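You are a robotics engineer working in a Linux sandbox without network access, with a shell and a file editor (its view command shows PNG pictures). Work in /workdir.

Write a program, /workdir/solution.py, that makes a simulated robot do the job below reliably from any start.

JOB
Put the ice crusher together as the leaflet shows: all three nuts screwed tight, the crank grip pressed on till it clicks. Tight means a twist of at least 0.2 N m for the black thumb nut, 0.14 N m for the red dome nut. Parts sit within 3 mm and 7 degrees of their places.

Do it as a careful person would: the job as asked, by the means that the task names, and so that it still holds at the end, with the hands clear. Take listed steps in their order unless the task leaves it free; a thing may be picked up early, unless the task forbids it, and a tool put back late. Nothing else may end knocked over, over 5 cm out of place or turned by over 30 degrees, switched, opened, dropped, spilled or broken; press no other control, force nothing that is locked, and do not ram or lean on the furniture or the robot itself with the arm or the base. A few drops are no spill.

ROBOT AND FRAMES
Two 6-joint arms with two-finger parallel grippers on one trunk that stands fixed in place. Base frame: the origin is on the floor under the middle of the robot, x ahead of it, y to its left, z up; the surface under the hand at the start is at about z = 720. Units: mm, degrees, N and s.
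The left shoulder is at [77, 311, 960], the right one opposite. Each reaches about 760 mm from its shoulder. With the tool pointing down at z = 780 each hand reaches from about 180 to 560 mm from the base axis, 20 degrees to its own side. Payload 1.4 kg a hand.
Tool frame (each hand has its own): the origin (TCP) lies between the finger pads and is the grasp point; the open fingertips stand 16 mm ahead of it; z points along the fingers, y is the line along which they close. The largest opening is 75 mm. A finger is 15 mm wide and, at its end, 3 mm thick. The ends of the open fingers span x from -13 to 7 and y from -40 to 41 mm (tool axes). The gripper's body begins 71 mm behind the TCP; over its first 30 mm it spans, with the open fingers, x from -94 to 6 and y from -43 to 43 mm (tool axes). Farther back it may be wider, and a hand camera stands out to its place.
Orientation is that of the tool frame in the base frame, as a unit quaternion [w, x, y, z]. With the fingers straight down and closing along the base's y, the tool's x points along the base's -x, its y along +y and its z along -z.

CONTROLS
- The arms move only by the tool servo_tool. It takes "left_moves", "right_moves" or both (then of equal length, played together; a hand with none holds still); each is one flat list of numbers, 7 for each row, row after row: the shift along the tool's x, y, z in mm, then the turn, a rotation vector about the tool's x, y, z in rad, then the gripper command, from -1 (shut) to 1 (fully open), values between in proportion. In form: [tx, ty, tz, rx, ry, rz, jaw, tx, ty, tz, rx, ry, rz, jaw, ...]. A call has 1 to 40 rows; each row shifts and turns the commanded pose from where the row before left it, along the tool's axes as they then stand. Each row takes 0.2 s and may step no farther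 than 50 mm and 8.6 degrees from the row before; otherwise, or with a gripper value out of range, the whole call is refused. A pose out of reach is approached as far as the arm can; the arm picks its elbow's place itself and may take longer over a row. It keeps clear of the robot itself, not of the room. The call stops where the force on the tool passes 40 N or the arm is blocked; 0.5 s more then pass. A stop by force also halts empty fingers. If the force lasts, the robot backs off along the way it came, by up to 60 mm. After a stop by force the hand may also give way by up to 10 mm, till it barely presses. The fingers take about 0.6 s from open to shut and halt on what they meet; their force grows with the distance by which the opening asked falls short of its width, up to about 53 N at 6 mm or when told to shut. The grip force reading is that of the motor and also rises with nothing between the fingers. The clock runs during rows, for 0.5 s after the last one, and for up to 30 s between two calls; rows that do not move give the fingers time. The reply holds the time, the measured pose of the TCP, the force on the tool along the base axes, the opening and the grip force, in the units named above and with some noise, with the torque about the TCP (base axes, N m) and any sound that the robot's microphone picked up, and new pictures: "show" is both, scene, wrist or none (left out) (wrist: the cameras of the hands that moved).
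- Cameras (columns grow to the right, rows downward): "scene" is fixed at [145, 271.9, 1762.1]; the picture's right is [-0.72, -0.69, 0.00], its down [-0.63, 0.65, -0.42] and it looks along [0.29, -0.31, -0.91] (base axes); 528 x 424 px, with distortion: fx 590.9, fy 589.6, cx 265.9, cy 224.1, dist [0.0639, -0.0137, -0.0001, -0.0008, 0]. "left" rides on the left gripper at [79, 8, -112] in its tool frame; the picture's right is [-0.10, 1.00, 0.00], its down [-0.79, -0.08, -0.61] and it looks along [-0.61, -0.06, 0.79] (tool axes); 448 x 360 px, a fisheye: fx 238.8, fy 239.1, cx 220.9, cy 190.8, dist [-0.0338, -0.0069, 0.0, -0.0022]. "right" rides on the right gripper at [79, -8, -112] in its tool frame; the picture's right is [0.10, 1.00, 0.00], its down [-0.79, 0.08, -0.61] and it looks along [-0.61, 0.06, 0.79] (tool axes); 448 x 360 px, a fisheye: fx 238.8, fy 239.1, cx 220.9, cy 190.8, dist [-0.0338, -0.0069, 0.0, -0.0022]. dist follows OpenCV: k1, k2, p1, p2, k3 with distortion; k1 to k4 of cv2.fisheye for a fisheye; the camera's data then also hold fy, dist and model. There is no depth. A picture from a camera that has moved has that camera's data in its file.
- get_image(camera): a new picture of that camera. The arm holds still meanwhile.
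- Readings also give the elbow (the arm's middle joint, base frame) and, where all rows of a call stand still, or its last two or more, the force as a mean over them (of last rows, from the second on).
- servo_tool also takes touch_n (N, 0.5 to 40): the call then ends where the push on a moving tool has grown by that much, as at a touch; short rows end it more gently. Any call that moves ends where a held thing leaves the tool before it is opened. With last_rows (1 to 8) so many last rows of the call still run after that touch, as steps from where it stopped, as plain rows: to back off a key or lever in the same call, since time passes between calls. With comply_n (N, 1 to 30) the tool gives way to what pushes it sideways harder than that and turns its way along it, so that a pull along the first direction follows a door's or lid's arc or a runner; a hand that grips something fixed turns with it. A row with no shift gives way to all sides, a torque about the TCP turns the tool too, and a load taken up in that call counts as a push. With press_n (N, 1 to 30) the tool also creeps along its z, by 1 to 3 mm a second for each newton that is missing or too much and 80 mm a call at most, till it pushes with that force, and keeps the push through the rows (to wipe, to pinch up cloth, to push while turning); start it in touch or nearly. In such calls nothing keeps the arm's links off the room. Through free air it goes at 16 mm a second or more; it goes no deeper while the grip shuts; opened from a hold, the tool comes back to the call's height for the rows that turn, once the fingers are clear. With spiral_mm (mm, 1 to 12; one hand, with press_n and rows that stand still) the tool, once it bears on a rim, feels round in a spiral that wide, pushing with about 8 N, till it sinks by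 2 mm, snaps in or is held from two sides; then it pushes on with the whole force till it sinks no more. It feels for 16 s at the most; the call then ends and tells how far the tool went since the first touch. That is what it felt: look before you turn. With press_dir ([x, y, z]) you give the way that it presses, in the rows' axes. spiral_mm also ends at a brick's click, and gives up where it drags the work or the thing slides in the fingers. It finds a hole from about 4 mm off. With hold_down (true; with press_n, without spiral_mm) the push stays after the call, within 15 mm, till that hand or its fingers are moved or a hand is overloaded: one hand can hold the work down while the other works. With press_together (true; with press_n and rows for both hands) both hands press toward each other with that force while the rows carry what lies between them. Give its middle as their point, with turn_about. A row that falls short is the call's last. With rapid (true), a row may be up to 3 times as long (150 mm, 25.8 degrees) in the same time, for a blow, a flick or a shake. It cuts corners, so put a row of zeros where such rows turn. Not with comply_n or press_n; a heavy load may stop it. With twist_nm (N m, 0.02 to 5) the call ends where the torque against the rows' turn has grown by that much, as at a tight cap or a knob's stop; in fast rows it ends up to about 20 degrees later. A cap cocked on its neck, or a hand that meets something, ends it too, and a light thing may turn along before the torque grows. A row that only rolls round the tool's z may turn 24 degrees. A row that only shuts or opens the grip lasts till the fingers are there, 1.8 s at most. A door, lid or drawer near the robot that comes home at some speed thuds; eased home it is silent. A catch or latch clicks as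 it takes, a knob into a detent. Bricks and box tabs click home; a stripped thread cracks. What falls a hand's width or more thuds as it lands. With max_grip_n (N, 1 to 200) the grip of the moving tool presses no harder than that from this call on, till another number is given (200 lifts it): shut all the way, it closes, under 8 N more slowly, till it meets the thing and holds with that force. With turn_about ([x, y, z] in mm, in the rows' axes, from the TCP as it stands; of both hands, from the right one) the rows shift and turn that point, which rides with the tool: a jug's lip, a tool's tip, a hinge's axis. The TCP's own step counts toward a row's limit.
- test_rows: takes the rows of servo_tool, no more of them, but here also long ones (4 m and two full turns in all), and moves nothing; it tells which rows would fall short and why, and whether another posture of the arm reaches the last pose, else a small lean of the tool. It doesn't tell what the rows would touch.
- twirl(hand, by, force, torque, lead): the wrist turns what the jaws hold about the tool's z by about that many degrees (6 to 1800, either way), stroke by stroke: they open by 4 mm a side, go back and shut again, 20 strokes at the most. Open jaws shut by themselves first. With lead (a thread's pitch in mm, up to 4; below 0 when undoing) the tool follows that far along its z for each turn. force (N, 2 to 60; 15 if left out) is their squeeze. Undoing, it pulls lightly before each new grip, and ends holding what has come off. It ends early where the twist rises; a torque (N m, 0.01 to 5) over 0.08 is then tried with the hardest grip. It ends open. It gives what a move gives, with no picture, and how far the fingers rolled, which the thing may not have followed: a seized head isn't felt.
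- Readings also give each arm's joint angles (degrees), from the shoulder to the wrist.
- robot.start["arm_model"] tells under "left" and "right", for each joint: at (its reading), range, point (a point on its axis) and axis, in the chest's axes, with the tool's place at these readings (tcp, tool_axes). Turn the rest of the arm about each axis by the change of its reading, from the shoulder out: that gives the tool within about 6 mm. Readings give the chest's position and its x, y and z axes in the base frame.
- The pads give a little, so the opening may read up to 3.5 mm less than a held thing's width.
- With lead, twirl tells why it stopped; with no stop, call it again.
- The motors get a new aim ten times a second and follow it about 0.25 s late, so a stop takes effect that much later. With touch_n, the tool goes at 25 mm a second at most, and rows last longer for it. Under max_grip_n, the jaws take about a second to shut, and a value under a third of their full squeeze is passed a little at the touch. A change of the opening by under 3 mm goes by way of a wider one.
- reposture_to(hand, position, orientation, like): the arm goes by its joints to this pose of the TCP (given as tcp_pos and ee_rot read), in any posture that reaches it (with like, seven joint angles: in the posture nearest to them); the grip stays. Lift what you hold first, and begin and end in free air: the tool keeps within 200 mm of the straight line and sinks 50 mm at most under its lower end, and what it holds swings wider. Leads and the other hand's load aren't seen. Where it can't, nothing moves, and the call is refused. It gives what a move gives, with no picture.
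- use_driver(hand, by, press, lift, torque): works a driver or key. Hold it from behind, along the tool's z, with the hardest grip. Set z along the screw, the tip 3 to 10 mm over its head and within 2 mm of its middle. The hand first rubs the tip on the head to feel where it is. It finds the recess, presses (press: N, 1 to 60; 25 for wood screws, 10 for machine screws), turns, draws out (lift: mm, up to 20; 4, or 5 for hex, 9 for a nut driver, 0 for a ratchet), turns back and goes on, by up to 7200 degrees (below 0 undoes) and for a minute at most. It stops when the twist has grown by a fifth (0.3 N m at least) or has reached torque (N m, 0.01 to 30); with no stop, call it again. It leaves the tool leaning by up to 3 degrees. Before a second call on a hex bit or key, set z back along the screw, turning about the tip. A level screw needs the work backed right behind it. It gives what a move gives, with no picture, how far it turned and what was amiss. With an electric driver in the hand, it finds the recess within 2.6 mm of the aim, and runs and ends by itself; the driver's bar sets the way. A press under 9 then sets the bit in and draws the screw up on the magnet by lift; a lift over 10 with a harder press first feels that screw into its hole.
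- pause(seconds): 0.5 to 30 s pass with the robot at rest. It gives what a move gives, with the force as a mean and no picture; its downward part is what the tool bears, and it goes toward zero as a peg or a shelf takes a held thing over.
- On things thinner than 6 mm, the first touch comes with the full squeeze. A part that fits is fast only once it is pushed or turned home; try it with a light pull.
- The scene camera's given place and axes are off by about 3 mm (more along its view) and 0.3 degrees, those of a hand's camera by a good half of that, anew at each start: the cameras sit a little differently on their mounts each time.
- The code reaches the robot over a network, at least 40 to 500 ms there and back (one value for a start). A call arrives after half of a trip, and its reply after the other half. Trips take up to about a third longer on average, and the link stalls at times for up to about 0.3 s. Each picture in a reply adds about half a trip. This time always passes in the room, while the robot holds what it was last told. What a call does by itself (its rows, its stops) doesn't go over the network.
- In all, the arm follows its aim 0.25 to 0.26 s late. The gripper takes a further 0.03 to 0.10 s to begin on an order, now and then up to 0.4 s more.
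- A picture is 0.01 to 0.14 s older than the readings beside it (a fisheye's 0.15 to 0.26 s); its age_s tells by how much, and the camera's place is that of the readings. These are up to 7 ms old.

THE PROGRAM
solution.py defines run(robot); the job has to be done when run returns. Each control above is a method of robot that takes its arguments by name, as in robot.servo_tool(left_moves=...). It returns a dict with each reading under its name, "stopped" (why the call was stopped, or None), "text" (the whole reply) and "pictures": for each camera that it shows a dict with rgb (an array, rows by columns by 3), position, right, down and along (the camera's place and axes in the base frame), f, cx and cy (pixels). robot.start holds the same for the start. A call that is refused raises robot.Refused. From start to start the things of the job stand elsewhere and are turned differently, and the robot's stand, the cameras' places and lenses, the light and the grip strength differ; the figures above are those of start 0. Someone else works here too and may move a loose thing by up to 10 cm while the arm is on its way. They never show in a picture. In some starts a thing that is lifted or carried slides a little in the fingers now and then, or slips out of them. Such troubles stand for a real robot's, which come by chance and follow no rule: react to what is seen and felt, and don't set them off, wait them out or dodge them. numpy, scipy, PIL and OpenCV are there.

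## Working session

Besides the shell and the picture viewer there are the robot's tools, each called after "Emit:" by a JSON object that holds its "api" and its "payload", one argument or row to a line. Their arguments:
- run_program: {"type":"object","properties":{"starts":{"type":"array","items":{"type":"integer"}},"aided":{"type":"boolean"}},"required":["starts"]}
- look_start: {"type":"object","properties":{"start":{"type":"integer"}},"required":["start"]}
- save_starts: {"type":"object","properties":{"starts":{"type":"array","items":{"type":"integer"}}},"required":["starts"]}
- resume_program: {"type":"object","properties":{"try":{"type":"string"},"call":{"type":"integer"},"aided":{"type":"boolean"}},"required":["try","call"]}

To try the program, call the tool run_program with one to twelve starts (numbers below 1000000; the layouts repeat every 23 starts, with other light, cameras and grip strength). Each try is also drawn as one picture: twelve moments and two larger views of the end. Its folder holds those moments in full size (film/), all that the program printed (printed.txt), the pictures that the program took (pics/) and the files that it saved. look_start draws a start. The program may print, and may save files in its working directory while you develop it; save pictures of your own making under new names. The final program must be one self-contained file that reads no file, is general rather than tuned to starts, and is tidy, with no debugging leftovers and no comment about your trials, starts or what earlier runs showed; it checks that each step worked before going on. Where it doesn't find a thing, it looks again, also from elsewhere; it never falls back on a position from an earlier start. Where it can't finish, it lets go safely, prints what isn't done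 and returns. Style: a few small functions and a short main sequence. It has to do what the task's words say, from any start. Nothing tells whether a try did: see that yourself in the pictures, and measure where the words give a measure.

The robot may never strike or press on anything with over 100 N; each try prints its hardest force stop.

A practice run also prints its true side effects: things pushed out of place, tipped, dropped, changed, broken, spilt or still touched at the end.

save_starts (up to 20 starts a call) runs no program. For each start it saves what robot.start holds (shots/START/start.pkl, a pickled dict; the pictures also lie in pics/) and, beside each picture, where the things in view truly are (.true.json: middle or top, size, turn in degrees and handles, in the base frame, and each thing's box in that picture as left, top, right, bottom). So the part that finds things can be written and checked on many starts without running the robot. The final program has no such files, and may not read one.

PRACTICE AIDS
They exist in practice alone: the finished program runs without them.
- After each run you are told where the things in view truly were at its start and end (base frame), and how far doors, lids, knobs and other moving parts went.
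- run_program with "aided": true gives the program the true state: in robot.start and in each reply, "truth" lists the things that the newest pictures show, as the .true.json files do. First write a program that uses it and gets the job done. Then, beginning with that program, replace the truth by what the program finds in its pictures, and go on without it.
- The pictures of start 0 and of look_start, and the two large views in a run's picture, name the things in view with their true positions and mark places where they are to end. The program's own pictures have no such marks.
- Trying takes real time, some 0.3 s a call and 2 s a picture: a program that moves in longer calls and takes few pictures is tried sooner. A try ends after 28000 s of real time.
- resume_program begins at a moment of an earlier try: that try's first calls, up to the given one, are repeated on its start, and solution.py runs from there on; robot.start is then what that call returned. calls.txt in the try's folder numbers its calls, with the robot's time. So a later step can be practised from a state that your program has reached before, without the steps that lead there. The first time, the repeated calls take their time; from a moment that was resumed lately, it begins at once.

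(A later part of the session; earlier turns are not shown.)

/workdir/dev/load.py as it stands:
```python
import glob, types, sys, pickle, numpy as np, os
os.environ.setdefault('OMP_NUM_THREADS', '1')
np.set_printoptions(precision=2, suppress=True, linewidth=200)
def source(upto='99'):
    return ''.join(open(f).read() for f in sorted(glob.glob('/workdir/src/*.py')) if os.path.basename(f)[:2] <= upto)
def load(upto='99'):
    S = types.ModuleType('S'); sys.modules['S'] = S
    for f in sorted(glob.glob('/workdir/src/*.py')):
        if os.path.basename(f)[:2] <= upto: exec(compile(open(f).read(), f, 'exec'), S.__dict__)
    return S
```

```bash
cd /workdir; cat src/30_vision.py dev/tune.py dev/models0.py
```

```text
# ---------------------------------------------------------------- fitting models to pictures

class View:
    """A picture, the Body that took it and the bodies that may be seen in it."""

    def __init__(self, picture, camera, bodies=()):
        self.camera, self.bodies = camera, list(bodies)
        self.focal, self.centre = np.array([picture['f'], picture['fy']]), np.array([picture['cx'], picture['cy']])
        self.dist, self.fisheye = np.array(picture['dist']), picture['model'] == 'fisheye'
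        rgb = np.asarray(picture['rgb'], np.float32)
        lit = ndimage.binary_fill_holes(cv2.blur(rgb.max(2), (3, 3)) > 9) if self.fisheye else np.ones(rgb.shape[:2])
        self.usable = cv2.erode(np.uint8(lit), np.ones((7, 7)), borderValue=0) > 0
        self.rgb = rgb * np.float32(90 / np.median(rgb.mean(2)[self.usable]))
        self.soft = cv2.GaussianBlur(self.rgb, (0, 0), 1.2)

    def bend(self, a):
        """The lens: from the angle off its axis (fisheye) or that angle's tangent to the picture's radius."""
        k = self.dist[:4] if self.fisheye else self.dist[[0, 1, 4]]
        return a * np.polyval([*k[::-1], 1], np.minimum(a, 1.3) ** 2)

    def project(self, points):
        X = moved(inv(self.camera.T), points)
        r = np.hypot(X[..., 0], X[..., 1]) + 1e-9
        a = np.arctan2(r, X[..., 2]) if self.fisheye else r / np.maximum(X[..., 2], 1)
        return X[..., :2] * (self.bend(a) / r)[..., None] * self.focal + self.centre

    def rays(self, pixels):
        xy = (pixels - self.centre) / self.focal
        a = r = np.linalg.norm(xy, axis=-1, keepdims=True) + 1e-9
        for _ in range(6):
            a = a * r / self.bend(a)
        a = a if self.fisheye else np.arctan(a)
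        return np.concatenate([xy / r * np.sin(a), np.cos(a)], -1) @ self.camera.T[:3, :3].T

    def holds(self, pixels):
        return lookup(np.float32(self.usable), pixels) > .5

    def slopes(self, points):
        """Pixels per mm of each point's shift along the base axes."""
        return (self.project(points[:, None] + .01 * np.eye(3)) - self.project(points)[:, None]).swapaxes(1, 2) / .01


def lookup(image, pixels):
    """The image's values at pixels of any shape."""
    flat = np.float32(pixels).reshape(-1, 2)
    if not len(flat):
        return np.zeros(pixels.shape[:-1] + image.shape[2:])
    padded = np.pad(flat, ((0, -len(flat) % 512), (0, 0))).reshape(-1, 512, 2)
    values = cv2.remap(image, padded, None, cv2.INTER_LINEAR).reshape(-1, *image.shape[2:])
    return values[:len(flat)].reshape(pixels.shape[:-1] + image.shape[2:])


class Outline:
    """The points of some bodies at which a view should show a step in colour."""

    def __init__(self, view, bodies, gap=3.5):
        self.view, self.bodies = view, bodies
        eye, points, tangents, owner = view.camera.T[:3, 3], [], [], []
        for i, body in enumerate(bodies):
            T = body.T
            spacing = gap * max(np.linalg.norm(moved(T, body.middle) - eye), 110) / view.focal[0]
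            for solid in body.solids:
                p, t = solid.edges(moved(inv(T), eye), spacing)
                points.append(moved(T, p))
                tangents.append(t @ T[:3, :3].T)
                owner.append(np.full(len(p), i))
        points, tangents, owner = np.vstack(points), np.vstack(tangents), np.concatenate(owner)
        pixels = view.project(points)
        inside = view.holds(pixels)
        points, tangents, owner, pixels = points[inside], tangents[inside], owner[inside], pixels[inside]
        normals = unit(view.project(points + .1 * tangents) - pixels)[:, ::-1] * [1, -1]
        scene = list(bodies) + [b for b in view.bodies if b not in bodies]
        depth, index, colour = cast(scene, eye, view.rays(np.vstack([pixels + .5 * normals, pixels - .5 * normals])))
        n, reach = len(points), np.linalg.norm(points - eye, axis=1)
        gone = depth.reshape(2, n) - reach
        touches = (index.reshape(2, n) == owner) & (gone < 8)
        hidden = (gone < -np.where(index.reshape(2, n) == owner, 7, 1.5)).any(0)
        keep = touches.any(0) & ~hidden & (np.linalg.norm(colour[:n] - colour[n:], axis=1) > 18)
        self.points, self.pixels, self.normals, self.owner = points[keep], pixels[keep], normals[keep], owner[keep]
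        self.colours = colour.reshape(2, n, 3)[:, keep]
        self.local = self.points.copy()
        for i, body in enumerate(bodies):
            self.local[self.owner == i] = moved(inv(body.T), self.points[self.owner == i])

    def search(self, reach):
        """Finds the steps in colour of the expected kind within reach pixels across each point."""
        s = np.arange(-reach - 1.5, reach + 1.6, .5)
        line = self.pixels[:, None] + s[:, None] * self.normals[:, None]
        aside = self.normals[:, None, ::-1] * [1, -1]
        rgb = sum(lookup(self.view.rgb, line + k * aside) for k in (-1, 0, 1)) / 3
        rise, step = (rgb[:, 4:] - rgb[:, :-4]), (self.colours[0] - self.colours[1])[:, None]
        along = (rise * unit(step)).sum(2)
        astray = np.sqrt(np.maximum((rise ** 2).sum(2) - along ** 2, 0))
        before, peak, after = along[:, :-2], along[:, 1:-1], along[:, 2:]
        worth = np.clip((peak - .6 * astray[:, 1:-1] - 3) / (.3 * np.linalg.norm(step, axis=2) + 8), 0, 1)
        worth *= (peak > before) & (peak >= after) & self.view.holds(line[:, 3:-3])
        offset = s[3:-3] + .25 * (before - after) / np.minimum(before - 2 * peak + after, -1e-6) * (worth > 0)
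        best = np.argsort(-worth * np.exp(-.5 * (offset / reach) ** 2), axis=1)[:, :4]
        self.worth, self.offset = np.take_along_axis(worth, best, 1), np.take_along_axis(offset, best, 1)
        return self

    def misfit(self, sigma):
        """For each point: how far the edge lies across it (pixels), and how sure that is."""
        for i, body in enumerate(self.bodies):
            self.points[self.owner == i] = moved(body.T, self.local[self.owner == i])
        gap = self.offset - ((self.view.project(self.points) - self.pixels) * self.normals).sum(1, keepdims=True)
        weight = self.worth * np.exp(-.5 * (gap / sigma) ** 2)
        total = weight.sum(1)
        return (weight * gap).sum(1) / (total + 1e-9), total / (total + .25) * self.worth.max(1, initial=0)

    def flow(self, free):
        """Pixels that each point moves for each mm and degree of each free body's pose."""
        slope = self.view.slopes(self.points)
        J, seer = np.zeros((len(slope), 2, 6 * len(free))), self.view.camera.chain()
        for k, body in enumerate(free):
            sign = np.array([body in b.chain() for b in self.bodies])[self.owner] - 1. * (body in seer)
            if sign.any():
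                T = body.T
                lever = np.cross(self.points[:, None] - T[:3, 3], slope) * DEG
                J[..., 6 * k:6 * k + 6] = sign[:, None, None] * np.dstack([slope @ T[:3, :3], lever @ T[:3, :3]])
        return J

    def likeness(self, pixels, pick=slice(None)):
        """How well the picture shows the picked points' steps in colour at other pixels (0 to 1), coarsely."""
        rise = lookup(self.view.soft, pixels + 2 * self.normals[pick]) - lookup(self.view.soft, pixels - 2 * self.normals[pick])
        step = np.float32(self.colours[0, pick] - self.colours[1, pick])
        along = np.einsum('...ij,ij->...i', rise, unit(step))
        astray = np.sqrt(np.maximum(np.einsum('...j,...j->...', rise, rise) - along ** 2, 0))
        return np.clip((along - .6 * astray) / (.5 * np.linalg.norm(step, axis=1) + 10), 0, 1)


def sweep(views, body, targets=None):
    """Tries poses all over a body's prior and leaves it at the best: the start for a fit from far off."""
    outlines = [Outline(v, [b for b in v.bodies if b.solids and (targets is None or b in targets)], 5) for v in views]
    spread = np.linalg.cholesky(np.linalg.inv(body.info))
    picks = [slice(0, None, len(o.points) // 300 + 1) for o in outlines]
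    flows = [o.flow([body])[pick] @ spread for o, pick in zip(outlines, picks)]
    stack = np.vstack(flows).reshape(-1, 6)
    if len(stack) < 20:
        return
    _, sizes, ways = np.linalg.svd(stack / np.sqrt(len(stack) / 2), full_matrices=False)
    steps = [np.linspace(-2.7, 2.7, 2 * int(min(size * 1.1, 10)) + 1) * (size * 1.1 >= 1) for size in sizes[:4]]
    tries = np.array(list(itertools.product(*steps)))
    tries = tries[np.linalg.norm(tries, axis=1) < 3.2] @ ways[:4]
    score = sum(o.likeness(o.pixels[pick] + np.einsum('nij,kj->kni', flow, tries), pick).sum(1)
                for o, pick, flow in zip(outlines, picks, flows))
    body.local = body.local @ from_twist(spread @ tries[np.argmax(score * (1 - .015 * (tries ** 2).sum(1)))])


def fit(views, free, targets=None, reaches=(6, 3)):
    """Moves the free bodies till the targets' outlines lie on the pictures' edges; gives the information gained."""
    for reach in reaches:
        seen = [(v, [b for b in v.bodies if b.solids and (targets is None or b in targets)]) for v in views]
        outlines = [Outline(view, bodies).search(reach) for view, bodies in seen if bodies]
        slopes = [np.einsum('ni,nij->nj', o.normals, o.flow(free)) for o in outlines]
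        for sigma in np.geomspace(reach / 2, max(reach / 5, .7), 6):
            H, g = np.zeros((6 * len(free),) * 2), np.zeros(6 * len(free))
            for outline, J in zip(outlines, slopes):
                gap, weight = outline.misfit(sigma)
                weight = weight / (1 + .3 * sigma ** 2)
                H, g = H + J.T * weight @ J, g + J.T @ (weight * gap)
            gained = H.copy()
            for k, body in enumerate(free):
                own = slice(6 * k, 6 * k + 6)
                H[own, own] += body.info
                g[own] -= body.info @ to_twist(inv(body.belief) @ body.local)
            for body, step in zip(free, np.linalg.solve(H, g).reshape(-1, 6)):
                body.local = body.local @ from_twist(step)
    return gained


def support(views, body):
    """The share of a body's expected edges that the views show, and the number of points behind that."""
    sure = np.concatenate([Outline(view, [body]).search(2).misfit(.8)[1] for view in views] + [[]])
    return sure.sum() / (.8 * len(sure) + 1e-9), len(sure)


import sys; sys.path.insert(0,'/workdir/dev')
from load import *
import viz, json, time
from scipy.spatial import cKDTree
S=load('39'); globals().update({k:v for k,v in S.__dict__.items() if not k.startswith('__')})
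import models0 as M
def tool_of(r,c): return pose(r[c+'_tcp_pos'],Rotation.from_quat(r[c+'_ee_rot'],scalar_first=True).as_matrix())
def cam_of(p):
    u,_,v=np.linalg.svd(np.c_[p['right'],p['down'],p['along']]); return pose(p['position'],u@v)
def mount(side):
    s=1 if side=='left' else -1
    u,_,v=np.linalg.svd(np.array([[-.098*s,.9952,0],[-.786,-.0775*s,-.6135],[-.6106,-.0602*s,.7897]]).T)
    return pose([78.7,8*s,-112.1],u@v)
def tune(views, free, groups, reaches=(4,3,2), targets=None, hold=.02):
    """groups: {name: [bodies]}; M.P[name] dict of params; M.build(name, body)"""
    keys=[(g,k) for g in groups for k in M.P[g] if k not in M.FIXED.get(g,'').split()]
    def rebuild():
        for g in groups:
            for b in groups[g]: b.reshape(M.build(g,b))
    for reach in reaches:
        alt={}
        for g,k in keys:
            M.P[g][k]+=.01
            for b in groups[g]: alt[b,k]=M.build(g,b)
            M.P[g][k]-=.01
        outs=[];Js=[]
        for v in views:
            bs=[b for b in v.bodies if b.solids and (targets is None or b in targets)]
            o=Outline(v,bs).search(reach); J=np.einsum('ni,nij->nj',o.normals,o.flow(free)); K=np.zeros((len(J),len(keys)))
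            sl=np.einsum('ni,nij->nj',o.normals,v.slopes(o.points)); eye=v.camera.T[:3,3]
            for i,b in enumerate(bs):
                m=o.owner==i
                if not m.any(): continue
                T=b.T; sp=3.5*max(np.linalg.norm(moved(T,b.middle)-eye),110)/v.focal[0]
                for j,(g,k) in enumerate(keys):
                    if b not in groups[g]: continue
                    P=np.vstack([s.edges(moved(inv(T),eye),sp)[0] for s in alt[b,k]])
                    d,ix=cKDTree(P).query(o.local[m]); dP=(P[ix]-o.local[m])*(d<.04)[:,None]/.01
                    K[m,j]=(dP@T[:3,:3].T*sl[m]).sum(1)
            outs.append(o);Js.append(np.c_[J,K])
        n=6*len(free); dp=np.zeros(len(keys))
        for sigma in np.geomspace(reach/2,.7,5):
            H=np.zeros((n+len(keys),)*2); g_=np.zeros(len(H))
            for o,J in zip(outs,Js):
                sh=(J[:,n:]@dp)[:,None]; o.offset=o.offset-sh; gap,w=o.misfit(sigma); o.offset=o.offset+sh
                H+=J.T*w@J; g_+=J.T@(w*gap)
            for k,b in enumerate(free):
                s=slice(6*k,6*k+6); H[s,s]+=b.info; g_[s]-=b.info@to_twist(inv(b.belief)@b.local)
            H[n:,n:]+=np.eye(len(keys))*hold*25; g_[n:]-=hold*25*dp
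            x=np.linalg.solve(H,g_)
            for b,st in zip(free,x[:n].reshape(-1,6)): b.local=b.local@from_twist(st)
            dp+=x[n:]
        for (g,k),d in zip(keys,dp): M.P[g][k]+=d
        rebuild()
    sd=np.sqrt(np.diag(np.linalg.inv(H))[n:])
    for g in groups: print(g,' '.join('%s=%.1f(%.1f)'%(k,M.P[g][k],s) for (gg,k),s in zip(keys,sd) if gg==g))
import sys, types, numpy as np
S=sys.modules['S']; Lathe,Hull,box,prism,tube=S.Lathe,S.Hull,S.box,S.prism,S.tube
P=dict(
 finger=dict(tx=6.5,tz=14.5,ts=1.2,fx=0.,fz=14.5,ax=-8,az=7,bx=-26,by=0.,ks=5,kz=-16,ms=22.5,mz=-54,ns=23,nx=6.5,cy=1.,dy=2.),
 stand=dict(a=100,b=60,t=12,ri=30.5,ro=33.5,rh=15,px=80,pr=8,ph=116,sr=3,th=132,top=147),
 cup=dict(ro=28.8,ri=26,h=68,rb=28.5),
 housing=dict(ro=34,ri=30.5,h=40,w=11,l=91,w0=32,hx=80,hr=3.5,sr=4,th=113,top=126,hub=9,hubh=6,sw=3),
 bush=dict(ro=10,ri=4.3,h=12),
 ring=dict(ro=29.5,ri=23,h=39),
 rotor=dict(r0=15,z0=18,r1=10,z1=28,z2=86,af=14,h=98,ri=4.3),
 hopper=dict(l=91,w=11,t=10,hx=80,hr=3.5,rn=34,ri=27,zn=12,zc=33,ro=42.5,rt=39.5,h=50),
 lid=dict(ro=44,z0=3,z1=6,rh=15.5,ri=9,h=24),
 crank=dict(ro=13,h=10,af=14,w=7,l=70,z0=0.1,t=6,px=62,pr=3,top=22),
 nut=dict(ro=12.2,ri=3,h=15,z0=4,rc=8),
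 dome=dict(ro=12.2,z0=10,r1=10.5,r2=6.5,h=20),
 grip=dict(r0=8,z0=14,z1=19,ro=11.5,z2=31,rt=9,h=34),
 board=dict(a=300,b=150,t=9),
)
FIXED=dict(board='t',stand='',finger='')
def build(g,b=None):
    p=types.SimpleNamespace(**P[g])
    if g=='finger':
        s=b.sign
        A=[(p.tx,0,p.tz),(p.tx,p.ts,p.tz),(p.fx,0,p.fz),(p.fx,p.ts,p.fz),(p.ax,0,p.az),(p.bx,p.by,-14),(p.bx,p.by+2,-14),(p.tx,0,p.kz),(p.tx,p.ks,p.kz)]
        B=[(p.bx,p.by,-14),(p.bx,p.by+2,-14),(p.tx,0,p.kz),(p.tx,p.ks,p.kz),(p.nx,p.ms,p.mz),(p.nx,p.ns,-70),(p.nx,2,-70),(-44,p.cy,-31),(-44,6,-31),(-44,p.cy,-70),(-44,p.ns,-70),(-44,p.ms-1,p.mz)]
        C=[(-44,p.cy,-31),(-44,6,-31),(-44,p.cy,-70),(-44,p.ns,-70),(-44,p.ms-1,p.mz),(-94,p.dy,-57),(-94,p.dy,-70),(-94,20,-70),(-94,20,-60)]
        return [Hull('hand',np.array(c,float)*[1,s,1]) for c in (A,B,C)]
    if g=='board': return [box('mat',(-p.a,p.a),(-p.b,p.b),(0,p.t))]
    if g=='stand':
        o=[box('red',(-p.a,p.a),(-p.b,p.b),(0,p.t)),tube('black',p.ri,p.ro,p.t,p.rh)]
        for x in (-p.px,p.px): o+=[tube('steel',0,p.pr,p.t,p.ph,(x,0)),tube('steel',0,p.sr,p.ph,p.th,(x,0)),tube('thread',0,p.sr+.01,p.th,p.top,(x,0))]
        return o
    if g=='cup': return [Lathe('steel',[(0,0),(p.rb,0),(p.ro,p.h),(p.ri,p.h),(p.ri,3)]),tube('hole',0,p.ri,2,3)]
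    if g=='housing':
        o=[tube('red',p.ri,p.ro,0,p.h),tube('red',0,p.hub,0,p.hubh),box('red',(-31,31),(-p.sw,p.sw),(0,p.hubh-.5)),tube('steel',0,p.sr,p.hubh,p.th),tube('thread',0,p.sr+.01,p.th,p.top)]
        for s in (-1,1): o+=[box('red',(s*32,s*p.l),(-p.w,p.w),(p.w0,p.h)),tube('hole',0,p.hr,p.h-1,p.h+.05,(s*p.hx,0))]
        return o
    if g=='bush': return [tube('brass',0,p.ro,0,p.h),tube('hole',0,p.ri,p.h-1,p.h+.05)]
    if g=='ring': return [tube('steel',p.ri,p.ro,0,p.h)]
    if g=='rotor': return [Lathe('steel',[(0,0),(p.r0,0),(p.r0,p.z0),(p.r1,p.z1),(p.r1+.01,p.z2),(0,p.z2)]),prism('steel',6,p.af,(p.z2,p.h)),tube('hole',0,p.ri,p.h-1,p.h+.05)]
    if g=='hopper':
        o=[Lathe('white',[(p.ri,0),(p.rn,0),(p.rn,p.zn),(p.ro,p.zc),(p.ro,p.h),(p.rt,p.h),(p.rt,p.zc),(p.ri,p.zn),(p.ri,0)])]
        for s in (-1,1): o+=[box('white',(s*31,s*p.l),(-p.w,p.w),(0,p.t)),tube('hole',0,p.hr,p.t-1,p.t+.05,(s*p.hx,0))]
        return o
    if g=='lid': return [Lathe('blue',[(0,0),(39,0),(39,p.z0),(p.ro,p.z0),(p.ro,p.z1),(p.rh,p.z1),(p.rh,p.h),(0,p.h)]),tube('hole',0,p.ri,p.h-1,p.h+.05)]
    if g=='crank': return [tube('steel',0,p.ro,0,p.h),prism('hole',6,p.af,(p.h-1,p.h+.05),phase=PH),box('steel',(10,p.l),(-p.w,p.w),(p.z0,p.t)),tube('steel',0,p.pr,p.t,p.top,(p.px,0))]
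    if g=='nut': return [Lathe('black',[(0,0),(p.rc,0),(p.rc,p.z0),(p.ro,p.z0),(p.ro,p.h),(0,p.h)]),tube('hole',0,p.ri,p.h-1,p.h+.05)]
    if g=='dome': return [Lathe('red',[(0,0),(p.ro,0),(p.ro,p.z0),(p.r1,15),(p.r2,18.5),(0,p.h)])]
    if g=='grip': return [Lathe('black',[(0,0),(p.r0,0),(p.r0,p.z0),(p.ro,p.z1),(p.ro,p.z2),(p.rt,p.h),(0,p.h)])]
PH=0
```

```bash
cd /workdir; cat dev/base0.py dev/viz.py dev/load.py dev/mont.py dev/t_finger.py
```

```text
import time, os, pickle
import numpy as np
from scipy.spatial.transform import Rotation as Rot
np.set_printoptions(precision=2, suppress=True, linewidth=200)
def rot(v): return Rot.from_rotvec(v).as_matrix()
def quat(q): return Rot.from_quat([q[1], q[2], q[3], q[0]]).as_matrix()
def pose(p, R=np.eye(3)):
    T = np.eye(4); T[:3, :3] = R; T[:3, 3] = p; return T
def Rx(a): return rot([np.radians(a), 0, 0])
def Ry(a): return rot([0, np.radians(a), 0])
def Rz(a): return rot([0, 0, np.radians(a)])
def tool(p, yaw=0, pitch=0): return pose(p, Rz(yaw) @ Ry(180 - pitch))
SIDE = {'left': 1, 'right': -1}
LO = np.array([-140, -88, 2, -88, -88, -118.]); HI = np.array([140, 118, 175, 88, 88, 118.])
def fk(side, q):
    return (pose([60, 300 * SIDE[side], 960], Rz(q[0])) @ pose([20, 0, 0], Ry(q[1])) @ pose([0, 0, 264], Ry(q[2])) @ pose([-60, 0, 245], Ry(q[3]))
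            @ pose([0, 0, 74], Rx(-q[4]) @ Rz(q[5])) @ pose([44, 0, 166.35]))
def ik(side, T):
    R = T[:3, :3]; w = T[:3, 3] - R @ [44, 0, 166.35] - [60, 300 * SIDE[side], 960]
    phi = np.arctan2(w[1], w[0]); M = Rz(-np.degrees(phi)) @ R
    beta = np.arcsin(M[1, 2]); psi = np.arctan2(M[0, 2], M[2, 2]) % (2 * np.pi); rho = np.arctan2(M[1, 0], M[1, 1])
    r, z = np.hypot(w[0], w[1]) - 20 - 74 * np.sin(psi), w[2] - 74 * np.cos(psi)
    b = np.hypot(60, 245); c = (r * r + z * z - 264 ** 2 - b * b) / (2 * 264 * b)
    if abs(c) > 1: return np.full(6, np.nan)
    e = np.arccos(c); q2 = np.arctan2(r, z) - np.arctan2(b * np.sin(e), 264 + b * c); q3 = e + np.arctan2(60, 245)
    return np.degrees([phi, q2, q3, psi - q2 - q3, beta, rho])
def ok(side, T):
    q = ik(side, T); return bool(np.all(q > LO + 1) and np.all(q < HI - 1))
def joints(side, rep):
    a = np.array(rep[side + '_joint angles']); s = SIDE[side]
    return np.array([-s * a[0], a[1], a[3], a[4], s * (a[5] - 90), -s * a[6]])
LOG = []
class Arm:
    def __init__(s, robot, side):
        s.r, s.side = robot, side
        s.read(robot.start); s.cmd = s.T.copy(); s.jaw = 1
    def read(s, rep):
        s.rep = rep; s.T = pose(rep[s.side + '_tcp_pos'], quat(rep[s.side + '_ee_rot'])); s.q = joints(s.side, rep)
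    def rows(s, Ts, step=35, astep=8):
        out = []; C = s.cmd
        for T in Ts:
            w = Rot.from_matrix(C[:3, :3].T @ T[:3, :3]).as_rotvec(); d = T[:3, 3] - C[:3, 3]
            n = int(max(1, np.ceil(np.linalg.norm(d) / step), np.ceil(np.degrees(np.linalg.norm(w)) / astep)))
            Rk = C[:3, :3]
            for k in range(n):
                out += list(Rk.T @ d / n) + list(w / n) + [s.jaw]; Rk = Rk @ rot(w / n)
            C = T
        return [float(x) for x in out]
    def go(s, *Ts, step=35, jaw=None, tag='', quiet=False, **kw):
        if jaw is not None: s.jaw = jaw
        if not ok(s.side, Ts[-1]): print('UNREACHABLE', Ts[-1][:3, 3], ik(s.side, Ts[-1])); return None
        rep = s.r.servo_tool(**{s.side + '_moves': s.rows(Ts, step)}, **kw)
        s.cmd = Ts[-1]; s.read(rep); LOG.append(dict(rep, side=s.side, cmd=s.cmd, tag=tag))
        if not quiet: print(tag, s.side, 't', rep['time_s'], 'qc', ik(s.side, s.cmd), 'dq', ik(s.side, s.T) - ik(s.side, s.cmd), 'dp', s.T[:3, 3] - s.cmd[:3, 3], 'F', rep[s.side + '_contact_force'], rep[s.side + '_width'], rep['stopped'])
        return rep
    def snap(s, cam=None):
        rep = s.r.get_image(camera=cam or s.side); LOG.append(dict(s.rep, pictures=rep['pictures'], side=s.side, cmd=s.cmd, tag='pic', truth=rep.get('truth'))); return rep
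def save(): pickle.dump(LOG, open('log.pkl', 'wb'))
def over(a, x, y, z, yaw, pitch):
    h = np.degrees(np.arctan2(y - 300 * SIDE[a.side], x - 60))
    return tool([x, y, z], h + yaw, pitch)
def extra(rep):
    skip = ('tcp_pos', 'ee_rot', 'contact_force', 'moment', 'width', 'grip_force', 'joint angles', 'elbow', 'chest', 'joints allow', 'time_s')
    return [l for l in rep['text'].split('\n') if not any(k in l.split(':')[0] for k in skip)]
def call(a, name, tag='', **kw):
    t0 = a.rep['time_s']
    try: rep = getattr(a.r, name)(**kw)
    except a.r.Refused as e:
        print('REFUSED', name, e); return None
    a.read(rep); LOG.append(dict(rep, side=a.side, cmd=a.cmd, tag=tag or name))
    print(tag, name, 'dt %.1f' % (rep['time_s'] - t0), 'q', a.q, 'dq', ik(a.side, a.T) - ik(a.side, a.cmd), 'dp', a.T[:3, 3] - a.cmd[:3, 3], 'F', rep[a.side + '_contact_force'], 'w', rep[a.side + '_width'], rep[a.side + '_grip_force'], rep['stopped'], extra(rep))
    return rep
def jump(a, T):
    old, a.cmd = a.cmd, T
    x, y, z, w = Rot.from_matrix(T[:3, :3]).as_quat()
    rep = call(a, 'reposture_to', hand=a.side, position=[float(v) for v in T[:3, 3]], orientation=[float(w), float(x), float(y), float(z)])
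    if rep is None: a.cmd = old
    return rep
import cv2, numpy as np
def draw(S, view, bodies=None, s=3, crop=None, text='', gamma=.8, around=None, half=60):
    bodies = bodies or [b for b in view.bodies if b.solids]
    im = np.clip(view.rgb[..., ::-1], 0, 255)
    im = cv2.resize((255 * (im / 255) ** gamma).astype(np.uint8), None, fx=s, fy=s, interpolation=cv2.INTER_CUBIC)
    if bodies != 'none':
        o = S.Outline(view, bodies).search(2); gap, w = o.misfit(.8)
        for p, k in zip(o.pixels, w):
            cv2.circle(im, tuple(np.int32(np.round(((p + .5) * s - .5) * 16))), 12 if s < 4 else 18, (0, 255, 0) if k > .4 else (0, 220, 255) if k > .15 else (255, 0, 255), -1, cv2.LINE_AA, 4)
    if around is not None:
        u = view.project(np.array(around, float)[None])[0]; crop = (int(u[0] - half), int(u[1] - half), int(u[0] + half), int(u[1] + half))
    if crop:
        im = cv2.copyMakeBorder(im, *[int(200 * s)] * 4, 0)
        im = im[int((crop[1] + 200) * s):int((crop[3] + 200) * s), int((crop[0] + 200) * s):int((crop[2] + 200) * s)].copy()
    cv2.putText(im, str(text), (4, 16), 0, .55, (0, 255, 255), 1)
    return im
def sheet(ims, cols=3, out='/workdir/tmp/m.png'):
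    h = max(i.shape[0] for i in ims); w = max(i.shape[1] for i in ims)
    ims = [cv2.copyMakeBorder(i, 0, h - i.shape[0], 0, w - i.shape[1], 0) for i in ims]
    while len(ims) % cols: ims.append(ims[0] * 0)
    cv2.imwrite(out, np.vstack([np.hstack(ims[j:j + cols]) for j in range(0, len(ims), cols)]))
import glob, types, sys, pickle, numpy as np, os
os.environ.setdefault('OMP_NUM_THREADS', '1')
np.set_printoptions(precision=2, suppress=True, linewidth=200)
def source(upto='99'):
    return ''.join(open(f).read() for f in sorted(glob.glob('/workdir/src/*.py')) if os.path.basename(f)[:2] <= upto)
def load(upto='99'):
    S = types.ModuleType('S'); sys.modules['S'] = S
    for f in sorted(glob.glob('/workdir/src/*.py')):
        if os.path.basename(f)[:2] <= upto: exec(compile(open(f).read(), f, 'exec'), S.__dict__)
    return S
import sys, cv2, numpy as np, os
def mont(files, out='/workdir/tmp/m.png', cols=2, s=2.0, crop=None, gamma=0.8):
    ims=[]
    for f in files:
        im=cv2.imread(f) if isinstance(f,str) else f
        if crop: im=im[crop[1]:crop[3],crop[0]:crop[2]]
        im=cv2.resize(im,None,fx=s,fy=s,interpolation=cv2.INTER_CUBIC)
        im=(255*(im/255.)**gamma).astype(np.uint8)
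        if isinstance(f,str): cv2.putText(im,os.path.basename(f)[:-4],(4,16),0,0.55,(0,255,255),1)
        ims.append(im)
    h=max(i.shape[0] for i in ims); w=max(i.shape[1] for i in ims)
    ims=[cv2.copyMakeBorder(i,0,h-i.shape[0],0,w-i.shape[1],0) for i in ims]
    while len(ims)%cols: ims.append(ims[0]*0)
    cv2.imwrite(out,np.vstack([np.hstack(ims[j:j+cols]) for j in range(0,len(ims),cols)]))
if __name__=='__main__':
    a=sys.argv[1:]
    kw={}
    while '=' in a[0]:
        k,v=a.pop(0).split('='); kw[k]=eval(v) if k!='out' else v
    mont(a,**kw)
from tune import *
L=[r for r in pickle.load(open('/workdir/runs/005_start0/log.pkl','rb'))[:20] if r['tag']=='pic']
wall=Body('wall',[box('paper',(-2000,2000),(-2000,2000),(500,510))]) if False else None
S.LOOKS['wood']=((150,150,150),(150,150,150))
cams={s:Body(s,local=mount(s),info=firmness(1.7,1.7,1.7,.17,.17,.17)) for s in ('left','right')}
views=[];F=[]
for r in L:
    for c,p in r['pictures'].items():
        fs=[]
        for s in (-1,1):
            b=Body('f',local=shift(y=s*r[c+'_width']/2)); b.sign=s; b.reshape(M.build('finger',b)); fs.append(b)
        palm=Body('palm',[box('hand',(-94,8),(-70,70),(-100,-63))]); F+=fs
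        views.append(View(p,cams[c],fs+[palm]))
fit(views,list(cams.values()),F,(8,4))
tune(views,list(cams.values()),dict(finger=F),(4,3,2,2),F,hold=.1)
for c in cams.values(): print(to_twist(inv(c.belief)@c.local), c.local[:3,3]-c.belief[:3,3])
viz.sheet([viz.draw(S,v,v.bodies[:2],2.6,(70,140,370,300)) for v in (views[0],views[1],views[4],views[7])],2)
```

View /workdir/start0/pics/000_scene.png

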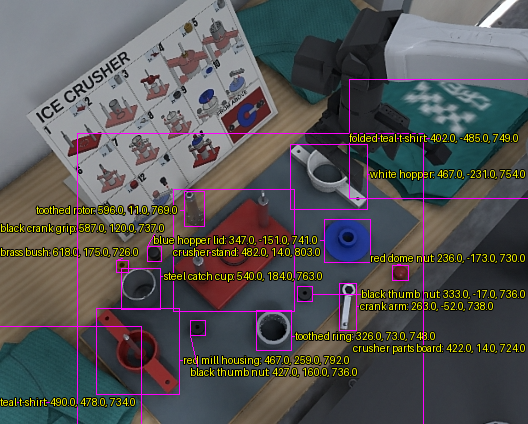

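```bash
cd /workdir; ls runs/004_start0 runs/004_start0/pics | head -80; ls shots/0 shots/0/pics pics; cat shots/0/pics/000_scene.true.json | head -60; python3 - <<'E'
import pickle
L=pickle.load(open('runs/004_start0/log.pkl','rb'))
for i,r in enumerate(L):
    if r['tag']=='pic': print(i,r['side'],list(r['pictures']),r[r['side']+'_tcp_pos'],r[r['side']+'_width'])
print(L[1].keys()); print({k:v for k,v in list(L[1]['pictures'].values())[0].items() if k!='rgb'})
E
```

```text
runs/004_start0:
calls.txt
film
film.png
log.pkl
pics
printed.txt
solution.py

runs/004_start0/pics:
000_left.json
000_left.png
000_right.json
000_right.png
000_scene.json
000_scene.png
022_right.json
022_right.png
024_right.json
024_right.png
027_right.json
027_right.png
030_right.json
030_right.png
033_right.json
033_right.png
035_right.json
035_right.png
038_right.json
038_right.png
041_right.json
041_right.png
043_right.json
043_right.png
047_right.json
047_right.png
049_right.json
049_right.png
051_right.json
051_right.png
055_right.json
055_right.png
057_right.json
057_right.png
060_right.json
060_right.png
062_right.json
062_right.png
066_right.json
066_right.png
068_right.json
068_right.png
070_right.json
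070_right.png
075_right.json
075_right.png
077_right.json
077_right.png
080_right.json
080_right.png
082_right.json
082_right.png
086_right.json
086_right.png
088_right.json
088_right.png
092_scene.json
092_scene.png
094_left.json
094_left.png
097_left.json
097_left.png
099_left.json
099_left.png
103_left.json
103_left.png
105_left.json
105_left.png
107_left.json
107_left.png
pics:

shots/0:
pics
start.pkl

shots/0/pics:
000_left.json
000_left.png
000_left.true.json
000_right.json
000_right.png
000_right.true.json
000_scene.json
000_scene.png
000_scene.true.json
{"time_s": 0.0, "things": [{"name": "crusher stand", "centre": [482.0, 14.0, 803.0], "size": [200.0, 120.0, 147.0], "yaw": -90.0, "tilt": 0, "foot_top_z": [729.0, 876.0], "box": [173, 189, 294, 311]}, {"name": "steel catch cup", "centre": [540.0, 184.0, 763.0], "size": [58.0, 57.0, 68.0], "yaw": 3.0, "tilt": 0, "foot_top_z": [729.0, 797.0], "box": [121, 268, 160, 309]}, {"name": "red mill housing", "centre": [467.0, 259.0, 792.0], "size": [182.0, 68.0, 126.0], "yaw": 0.0, "tilt": 0, "foot_top_z": [729.0, 855.0], "box": [96, 308, 179, 394]}, {"name": "brass bush", "centre": [618.0, 175.0, 726.0], "size": [20.0, 20.0, 12.0], "yaw": -36.0, "tilt": 0, "foot_top_z": [720.0, 732.0], "box": [116, 260, 128, 272]}, {"name": "toothed ring", "centre": [326.0, 73.0, 748.0], "size": [59.0, 59.0, 39.0], "yaw": 4.0, "tilt": 0, "foot_top_z": [729.0, 768.0], "box": [256, 310, 291, 350]}, {"name": "toothed rotor", "centre": [596.0, 11.0, 769.0], "size": [34.0, 34.0, 98.0], "yaw": -100.0, "tilt": 0, "foot_top_z": [720.0, 818.0], "box": [184, 191, 204, 226]}, {"name": "white hopper", "centre": [467.0, -231.0, 754.0], "size": [182.0, 85.0, 50.0], "yaw": 0.0, "tilt": 0, "foot_top_z": [729.0, 779.0], "box": [290, 144, 367, 209]}, {"name":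 "blue hopper lid", "centre": [347.0, -151.0, 741.0], "size": [88.0, 88.0, 24.0], "yaw": 180.0, "tilt": 0, "foot_top_z": [729.0, 753.0], "box": [324, 219, 370, 262]}, {"name": "crank arm", "centre": [263.0, -52.0, 738.0], "size": [83.0, 26.0, 22.0], "yaw": 124.0, "tilt": 14, "foot_top_z": [719.0, 757.0], "box": [339, 283, 356, 330]}, {"name": "black thumb nut", "centre": [333.0, -17.0, 736.0], "size": [25.0, 25.0, 15.0], "yaw": -151.0, "tilt": 0, "foot_top_z": [729.0, 744.0], "box": [297, 286, 312, 301]}, {"name": "black thumb nut", "centre": [427.0, 160.0, 736.0], "size": [25.0, 25.0, 15.0], "yaw": 49.0, "tilt": 0, "foot_top_z": [729.0, 744.0], "box": [190, 320, 205, 335]}, {"name": "red dome nut", "centre": [236.0, -173.0, 730.0], "size": [25.0, 25.0, 20.0], "yaw": 64.0, "tilt": 0, "foot_top_z": [720.0, 740.0], "box": [392, 265, 408, 280]}, {"name": "black crank grip", "centre": [587.0, 120.0, 737.0], "size": [23.0, 23.0, 34.0], "yaw": -174.0, "tilt": 0, "foot_top_z": [720.0, 754.0], "box": [147, 246, 161, 261]}, {"name": "crusher parts board", "centre": [422.0, 14.0, 724.0], "size": [600.0, 300.0, 9.0], "yaw": -90.0, "tilt": 0, "foot_top_z": [720.0, 729.0], "box": [77, 133, 423, 451]}, {"name": "teal t-shirt", "centre": [490.0, 478.0, 734.0], "corners": [[404.0, 314.0, 736.0], [625.0, 344.0, 735.0], [540.0, 645.0, 739.0], [321.0, 562.0, 731.0]], "top_z": 763.0, "box": [-18, 326, 141, 452]}, {"name": "folded teal t-shirt", "centre": [402.0, -485.0, 749.0], "size": [286.0, 372.0, 20.0], "yaw": 1.0, "tilt": 0, "foot_top_z": [740.0, 759.0], "box": [349, 79, 535, 198]}]}19 right ['right'] [234.0, -175.2, 858.9] 75.1
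21 right ['right'] [232.2, -175.3, 765.9] 75.1
23 right ['right'] [232.7, -173.3, 760.0] 75.1
26 right ['right'] [215.9, -44.7, 851.6] 75.1
28 right ['right'] [211.2, -50.6, 836.8] 75.1
30 right ['right'] [207.9, -53.1, 825.8] 75.1
33 right ['right'] [266.0, 3.1, 889.9] 75.1
35 right ['right'] [241.4, -26.7, 806.7] 75.1
37 right ['right'] [240.5, -32.2, 796.1] 75.1
40 right ['right'] [325.6, -118.8, 902.0] 75.1
42 right ['right'] [304.0, -138.0, 838.1] 75.1
44 right ['right'] [300.6, -142.1, 826.1] 75.1
47 right ['right'] [437.5, -134.1, 911.8] 75.1
49 right ['right'] [409.5, -154.8, 825.7] 75.1
51 right ['right'] [417.2, -160.0, 818.8] 75.1
53 right ['right'] [419.6, -157.7, 819.5] 75.1
56 right ['right'] [370.6, 14.9, 951.5] 75.1
58 right ['right'] [351.9, -5.3, 894.9] 75.1
60 right ['right'] [351.3, -9.8, 896.1] 75.1
64 right ['right'] [642.9, -34.3, 863.9] 75.1
66 right ['right'] [627.9, -44.5, 839.3] 75.1
68 right ['right'] [621.9, 25.7, 861.4] 75.1
70 right ['right'] [586.9, 45.6, 827.8] 75.1
73 right ['right'] [474.8, 118.9, 952.7] 75.1
75 right ['right'] [452.9, 95.1, 804.4] 75.1
78 right ['scene'] [347.9, -306.2, 1012.2] 75.1
80 left ['left'] [317.1, 82.1, 921.4] 74.9
82 left ['left'] [317.3, 80.8, 803.4] 74.9
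84 left ['left'] [316.8, 82.2, 790.1] 74.9
87 left ['left'] [435.1, 155.5, 920.6] 74.9
89 left ['left'] [423.7, 158.8, 810.3] 74.7
91 left ['left'] [431.1, 157.6, 908.3] 75.2
93 left ['left'] [440.4, 257.4, 887.7] 75.2
95 left ['left'] [436.1, 256.0, 880.0] 75.2
97 left ['left'] [435.8, 263.4, 879.7] 75.2
99 left ['left'] [444.5, 262.3, 924.4] 75.2
101 left ['left'] [537.6, 185.4, 828.7] 75.2
103 left ['left'] [517.0, 190.2, 810.5] 75.2
105 left ['left'] [538.0, 185.2, 922.6] 75.2
107 left ['left'] [621.4, 168.4, 794.4] 75.2
108 left ['left'] [621.4, 168.4, 794.4] 75.2
110 left ['left'] [581.4, 111.8, 778.4] 75.2
113 left ['left'] [701.1, 50.0, 887.6] 75.2
116 left ['left'] [445.5, 91.6, 954.1] 75.2
118 left ['left'] [435.7, 96.6, 924.3] 75.2
120 left ['left'] [431.2, 98.8, 902.8] 75.2
dict_keys(['stopped', 'text', 'time_s', 'left_tcp_pos', 'left_ee_rot', 'left_contact_force', 'left_moment', 'left_width', 'left_grip_force', 'left_joint angles', 'left_elbow', 'right_tcp_pos', 'right_ee_rot', 'right_contact_force', 'right_moment', 'right_width', 'right_grip_force', 'right_joint angles', 'right_elbow', "right joints allow a turn about the tool's z of", 'chest position', 'chest axes', 'pictures', 'side', 'cmd', 'tag'])Traceback (most recent call last):
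  File "<stdin>", line 5, in <module>
IndexError: list index out of range
```

```bash
cd /workdir; ls runs/004_start0/pics/*.png | tr '\n' ' ' | sed 's#runs/004_start0/pics/##g'; echo; ls runs/005_start0/pics/*.png | tr '\n' ' ' | sed 's#runs/005_start0/pics/##g'; P=runs/004_start0/pics; python3 dev/mont.py cols=4 s=0.88 $P/0{22,30,35,38,41,47,49,55,57,60,66,68,70,75,77,80}_right.png
```

```text
000_left.png 000_right.png 000_scene.png 022_right.png 024_right.png 027_right.png 030_right.png 033_right.png 035_right.png 038_right.png 041_right.png 043_right.png 047_right.png 049_right.png 051_right.png 055_right.png 057_right.png 060_right.png 062_right.png 066_right.png 068_right.png 070_right.png 075_right.png 077_right.png 080_right.png 082_right.png 086_right.png 088_right.png 092_scene.png 094_left.png 097_left.png 099_left.png 103_left.png 105_left.png 107_left.png 110_left.png 112_left.png 115_left.png 117_left.png 119_left.png 122_left.png 124_left.png 126_left.png 127_left.png 129_left.png 133_left.png 136_left.png 139_left.png 141_left.png 
000_left.png 000_right.png 000_scene.png 004_left.png 006_right.png 009_left.png 011_right.png 013_left.png 016_right.png 018_left.png 020_right.png 026_left.png 027_right.png 028_scene.png 030_left.png 031_right.png 033_left.png 034_right.png 037_left.png 038_right.png 040_left.png 049_right.png 051_right.png 054_right.png 057_right.png 059_right.png 062_right.png 065_right.png 067_right.png 070_right.png 073_right.png 076_right.png 078_right.png 080_right.png 084_right.png 086_right.png 090_right.png 092_right.png 095_right.png 097_right.png 101_right.png 103_right.png 110_right.png 
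```

View /workdir/tmp/m.png

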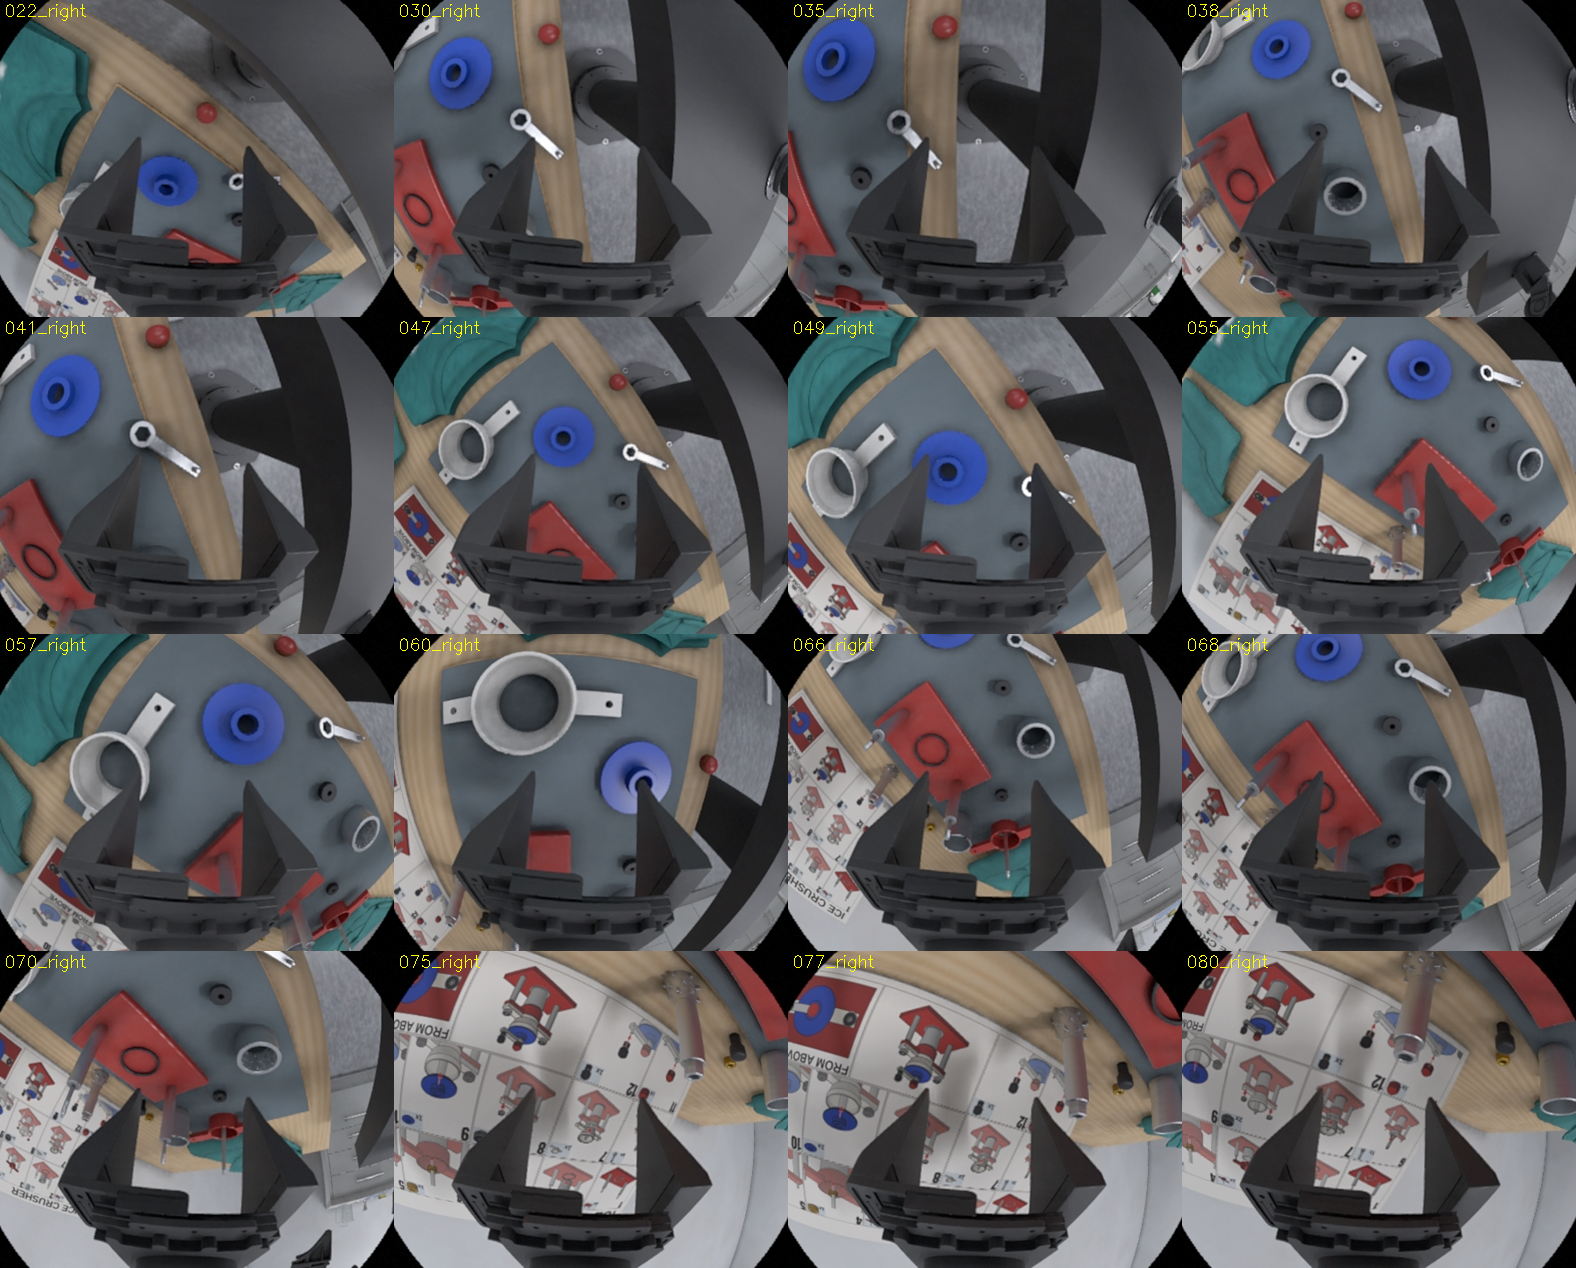

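```bash
cd /workdir; P=runs/004_start0/pics; python3 dev/mont.py cols=4 s=0.88 $P/{094,097,099,103,105,107,110,112,115,117,119,122,124,126,129,136}_left.png; P=runs/005_start0/pics; python3 dev/mont.py out=tmp/m2.png cols=4 s=0.88 $P/{049,054,057,059,062,065,070,073,076,078,084,086,090,095,101,103}_right.png
```

```text
(no output)
```

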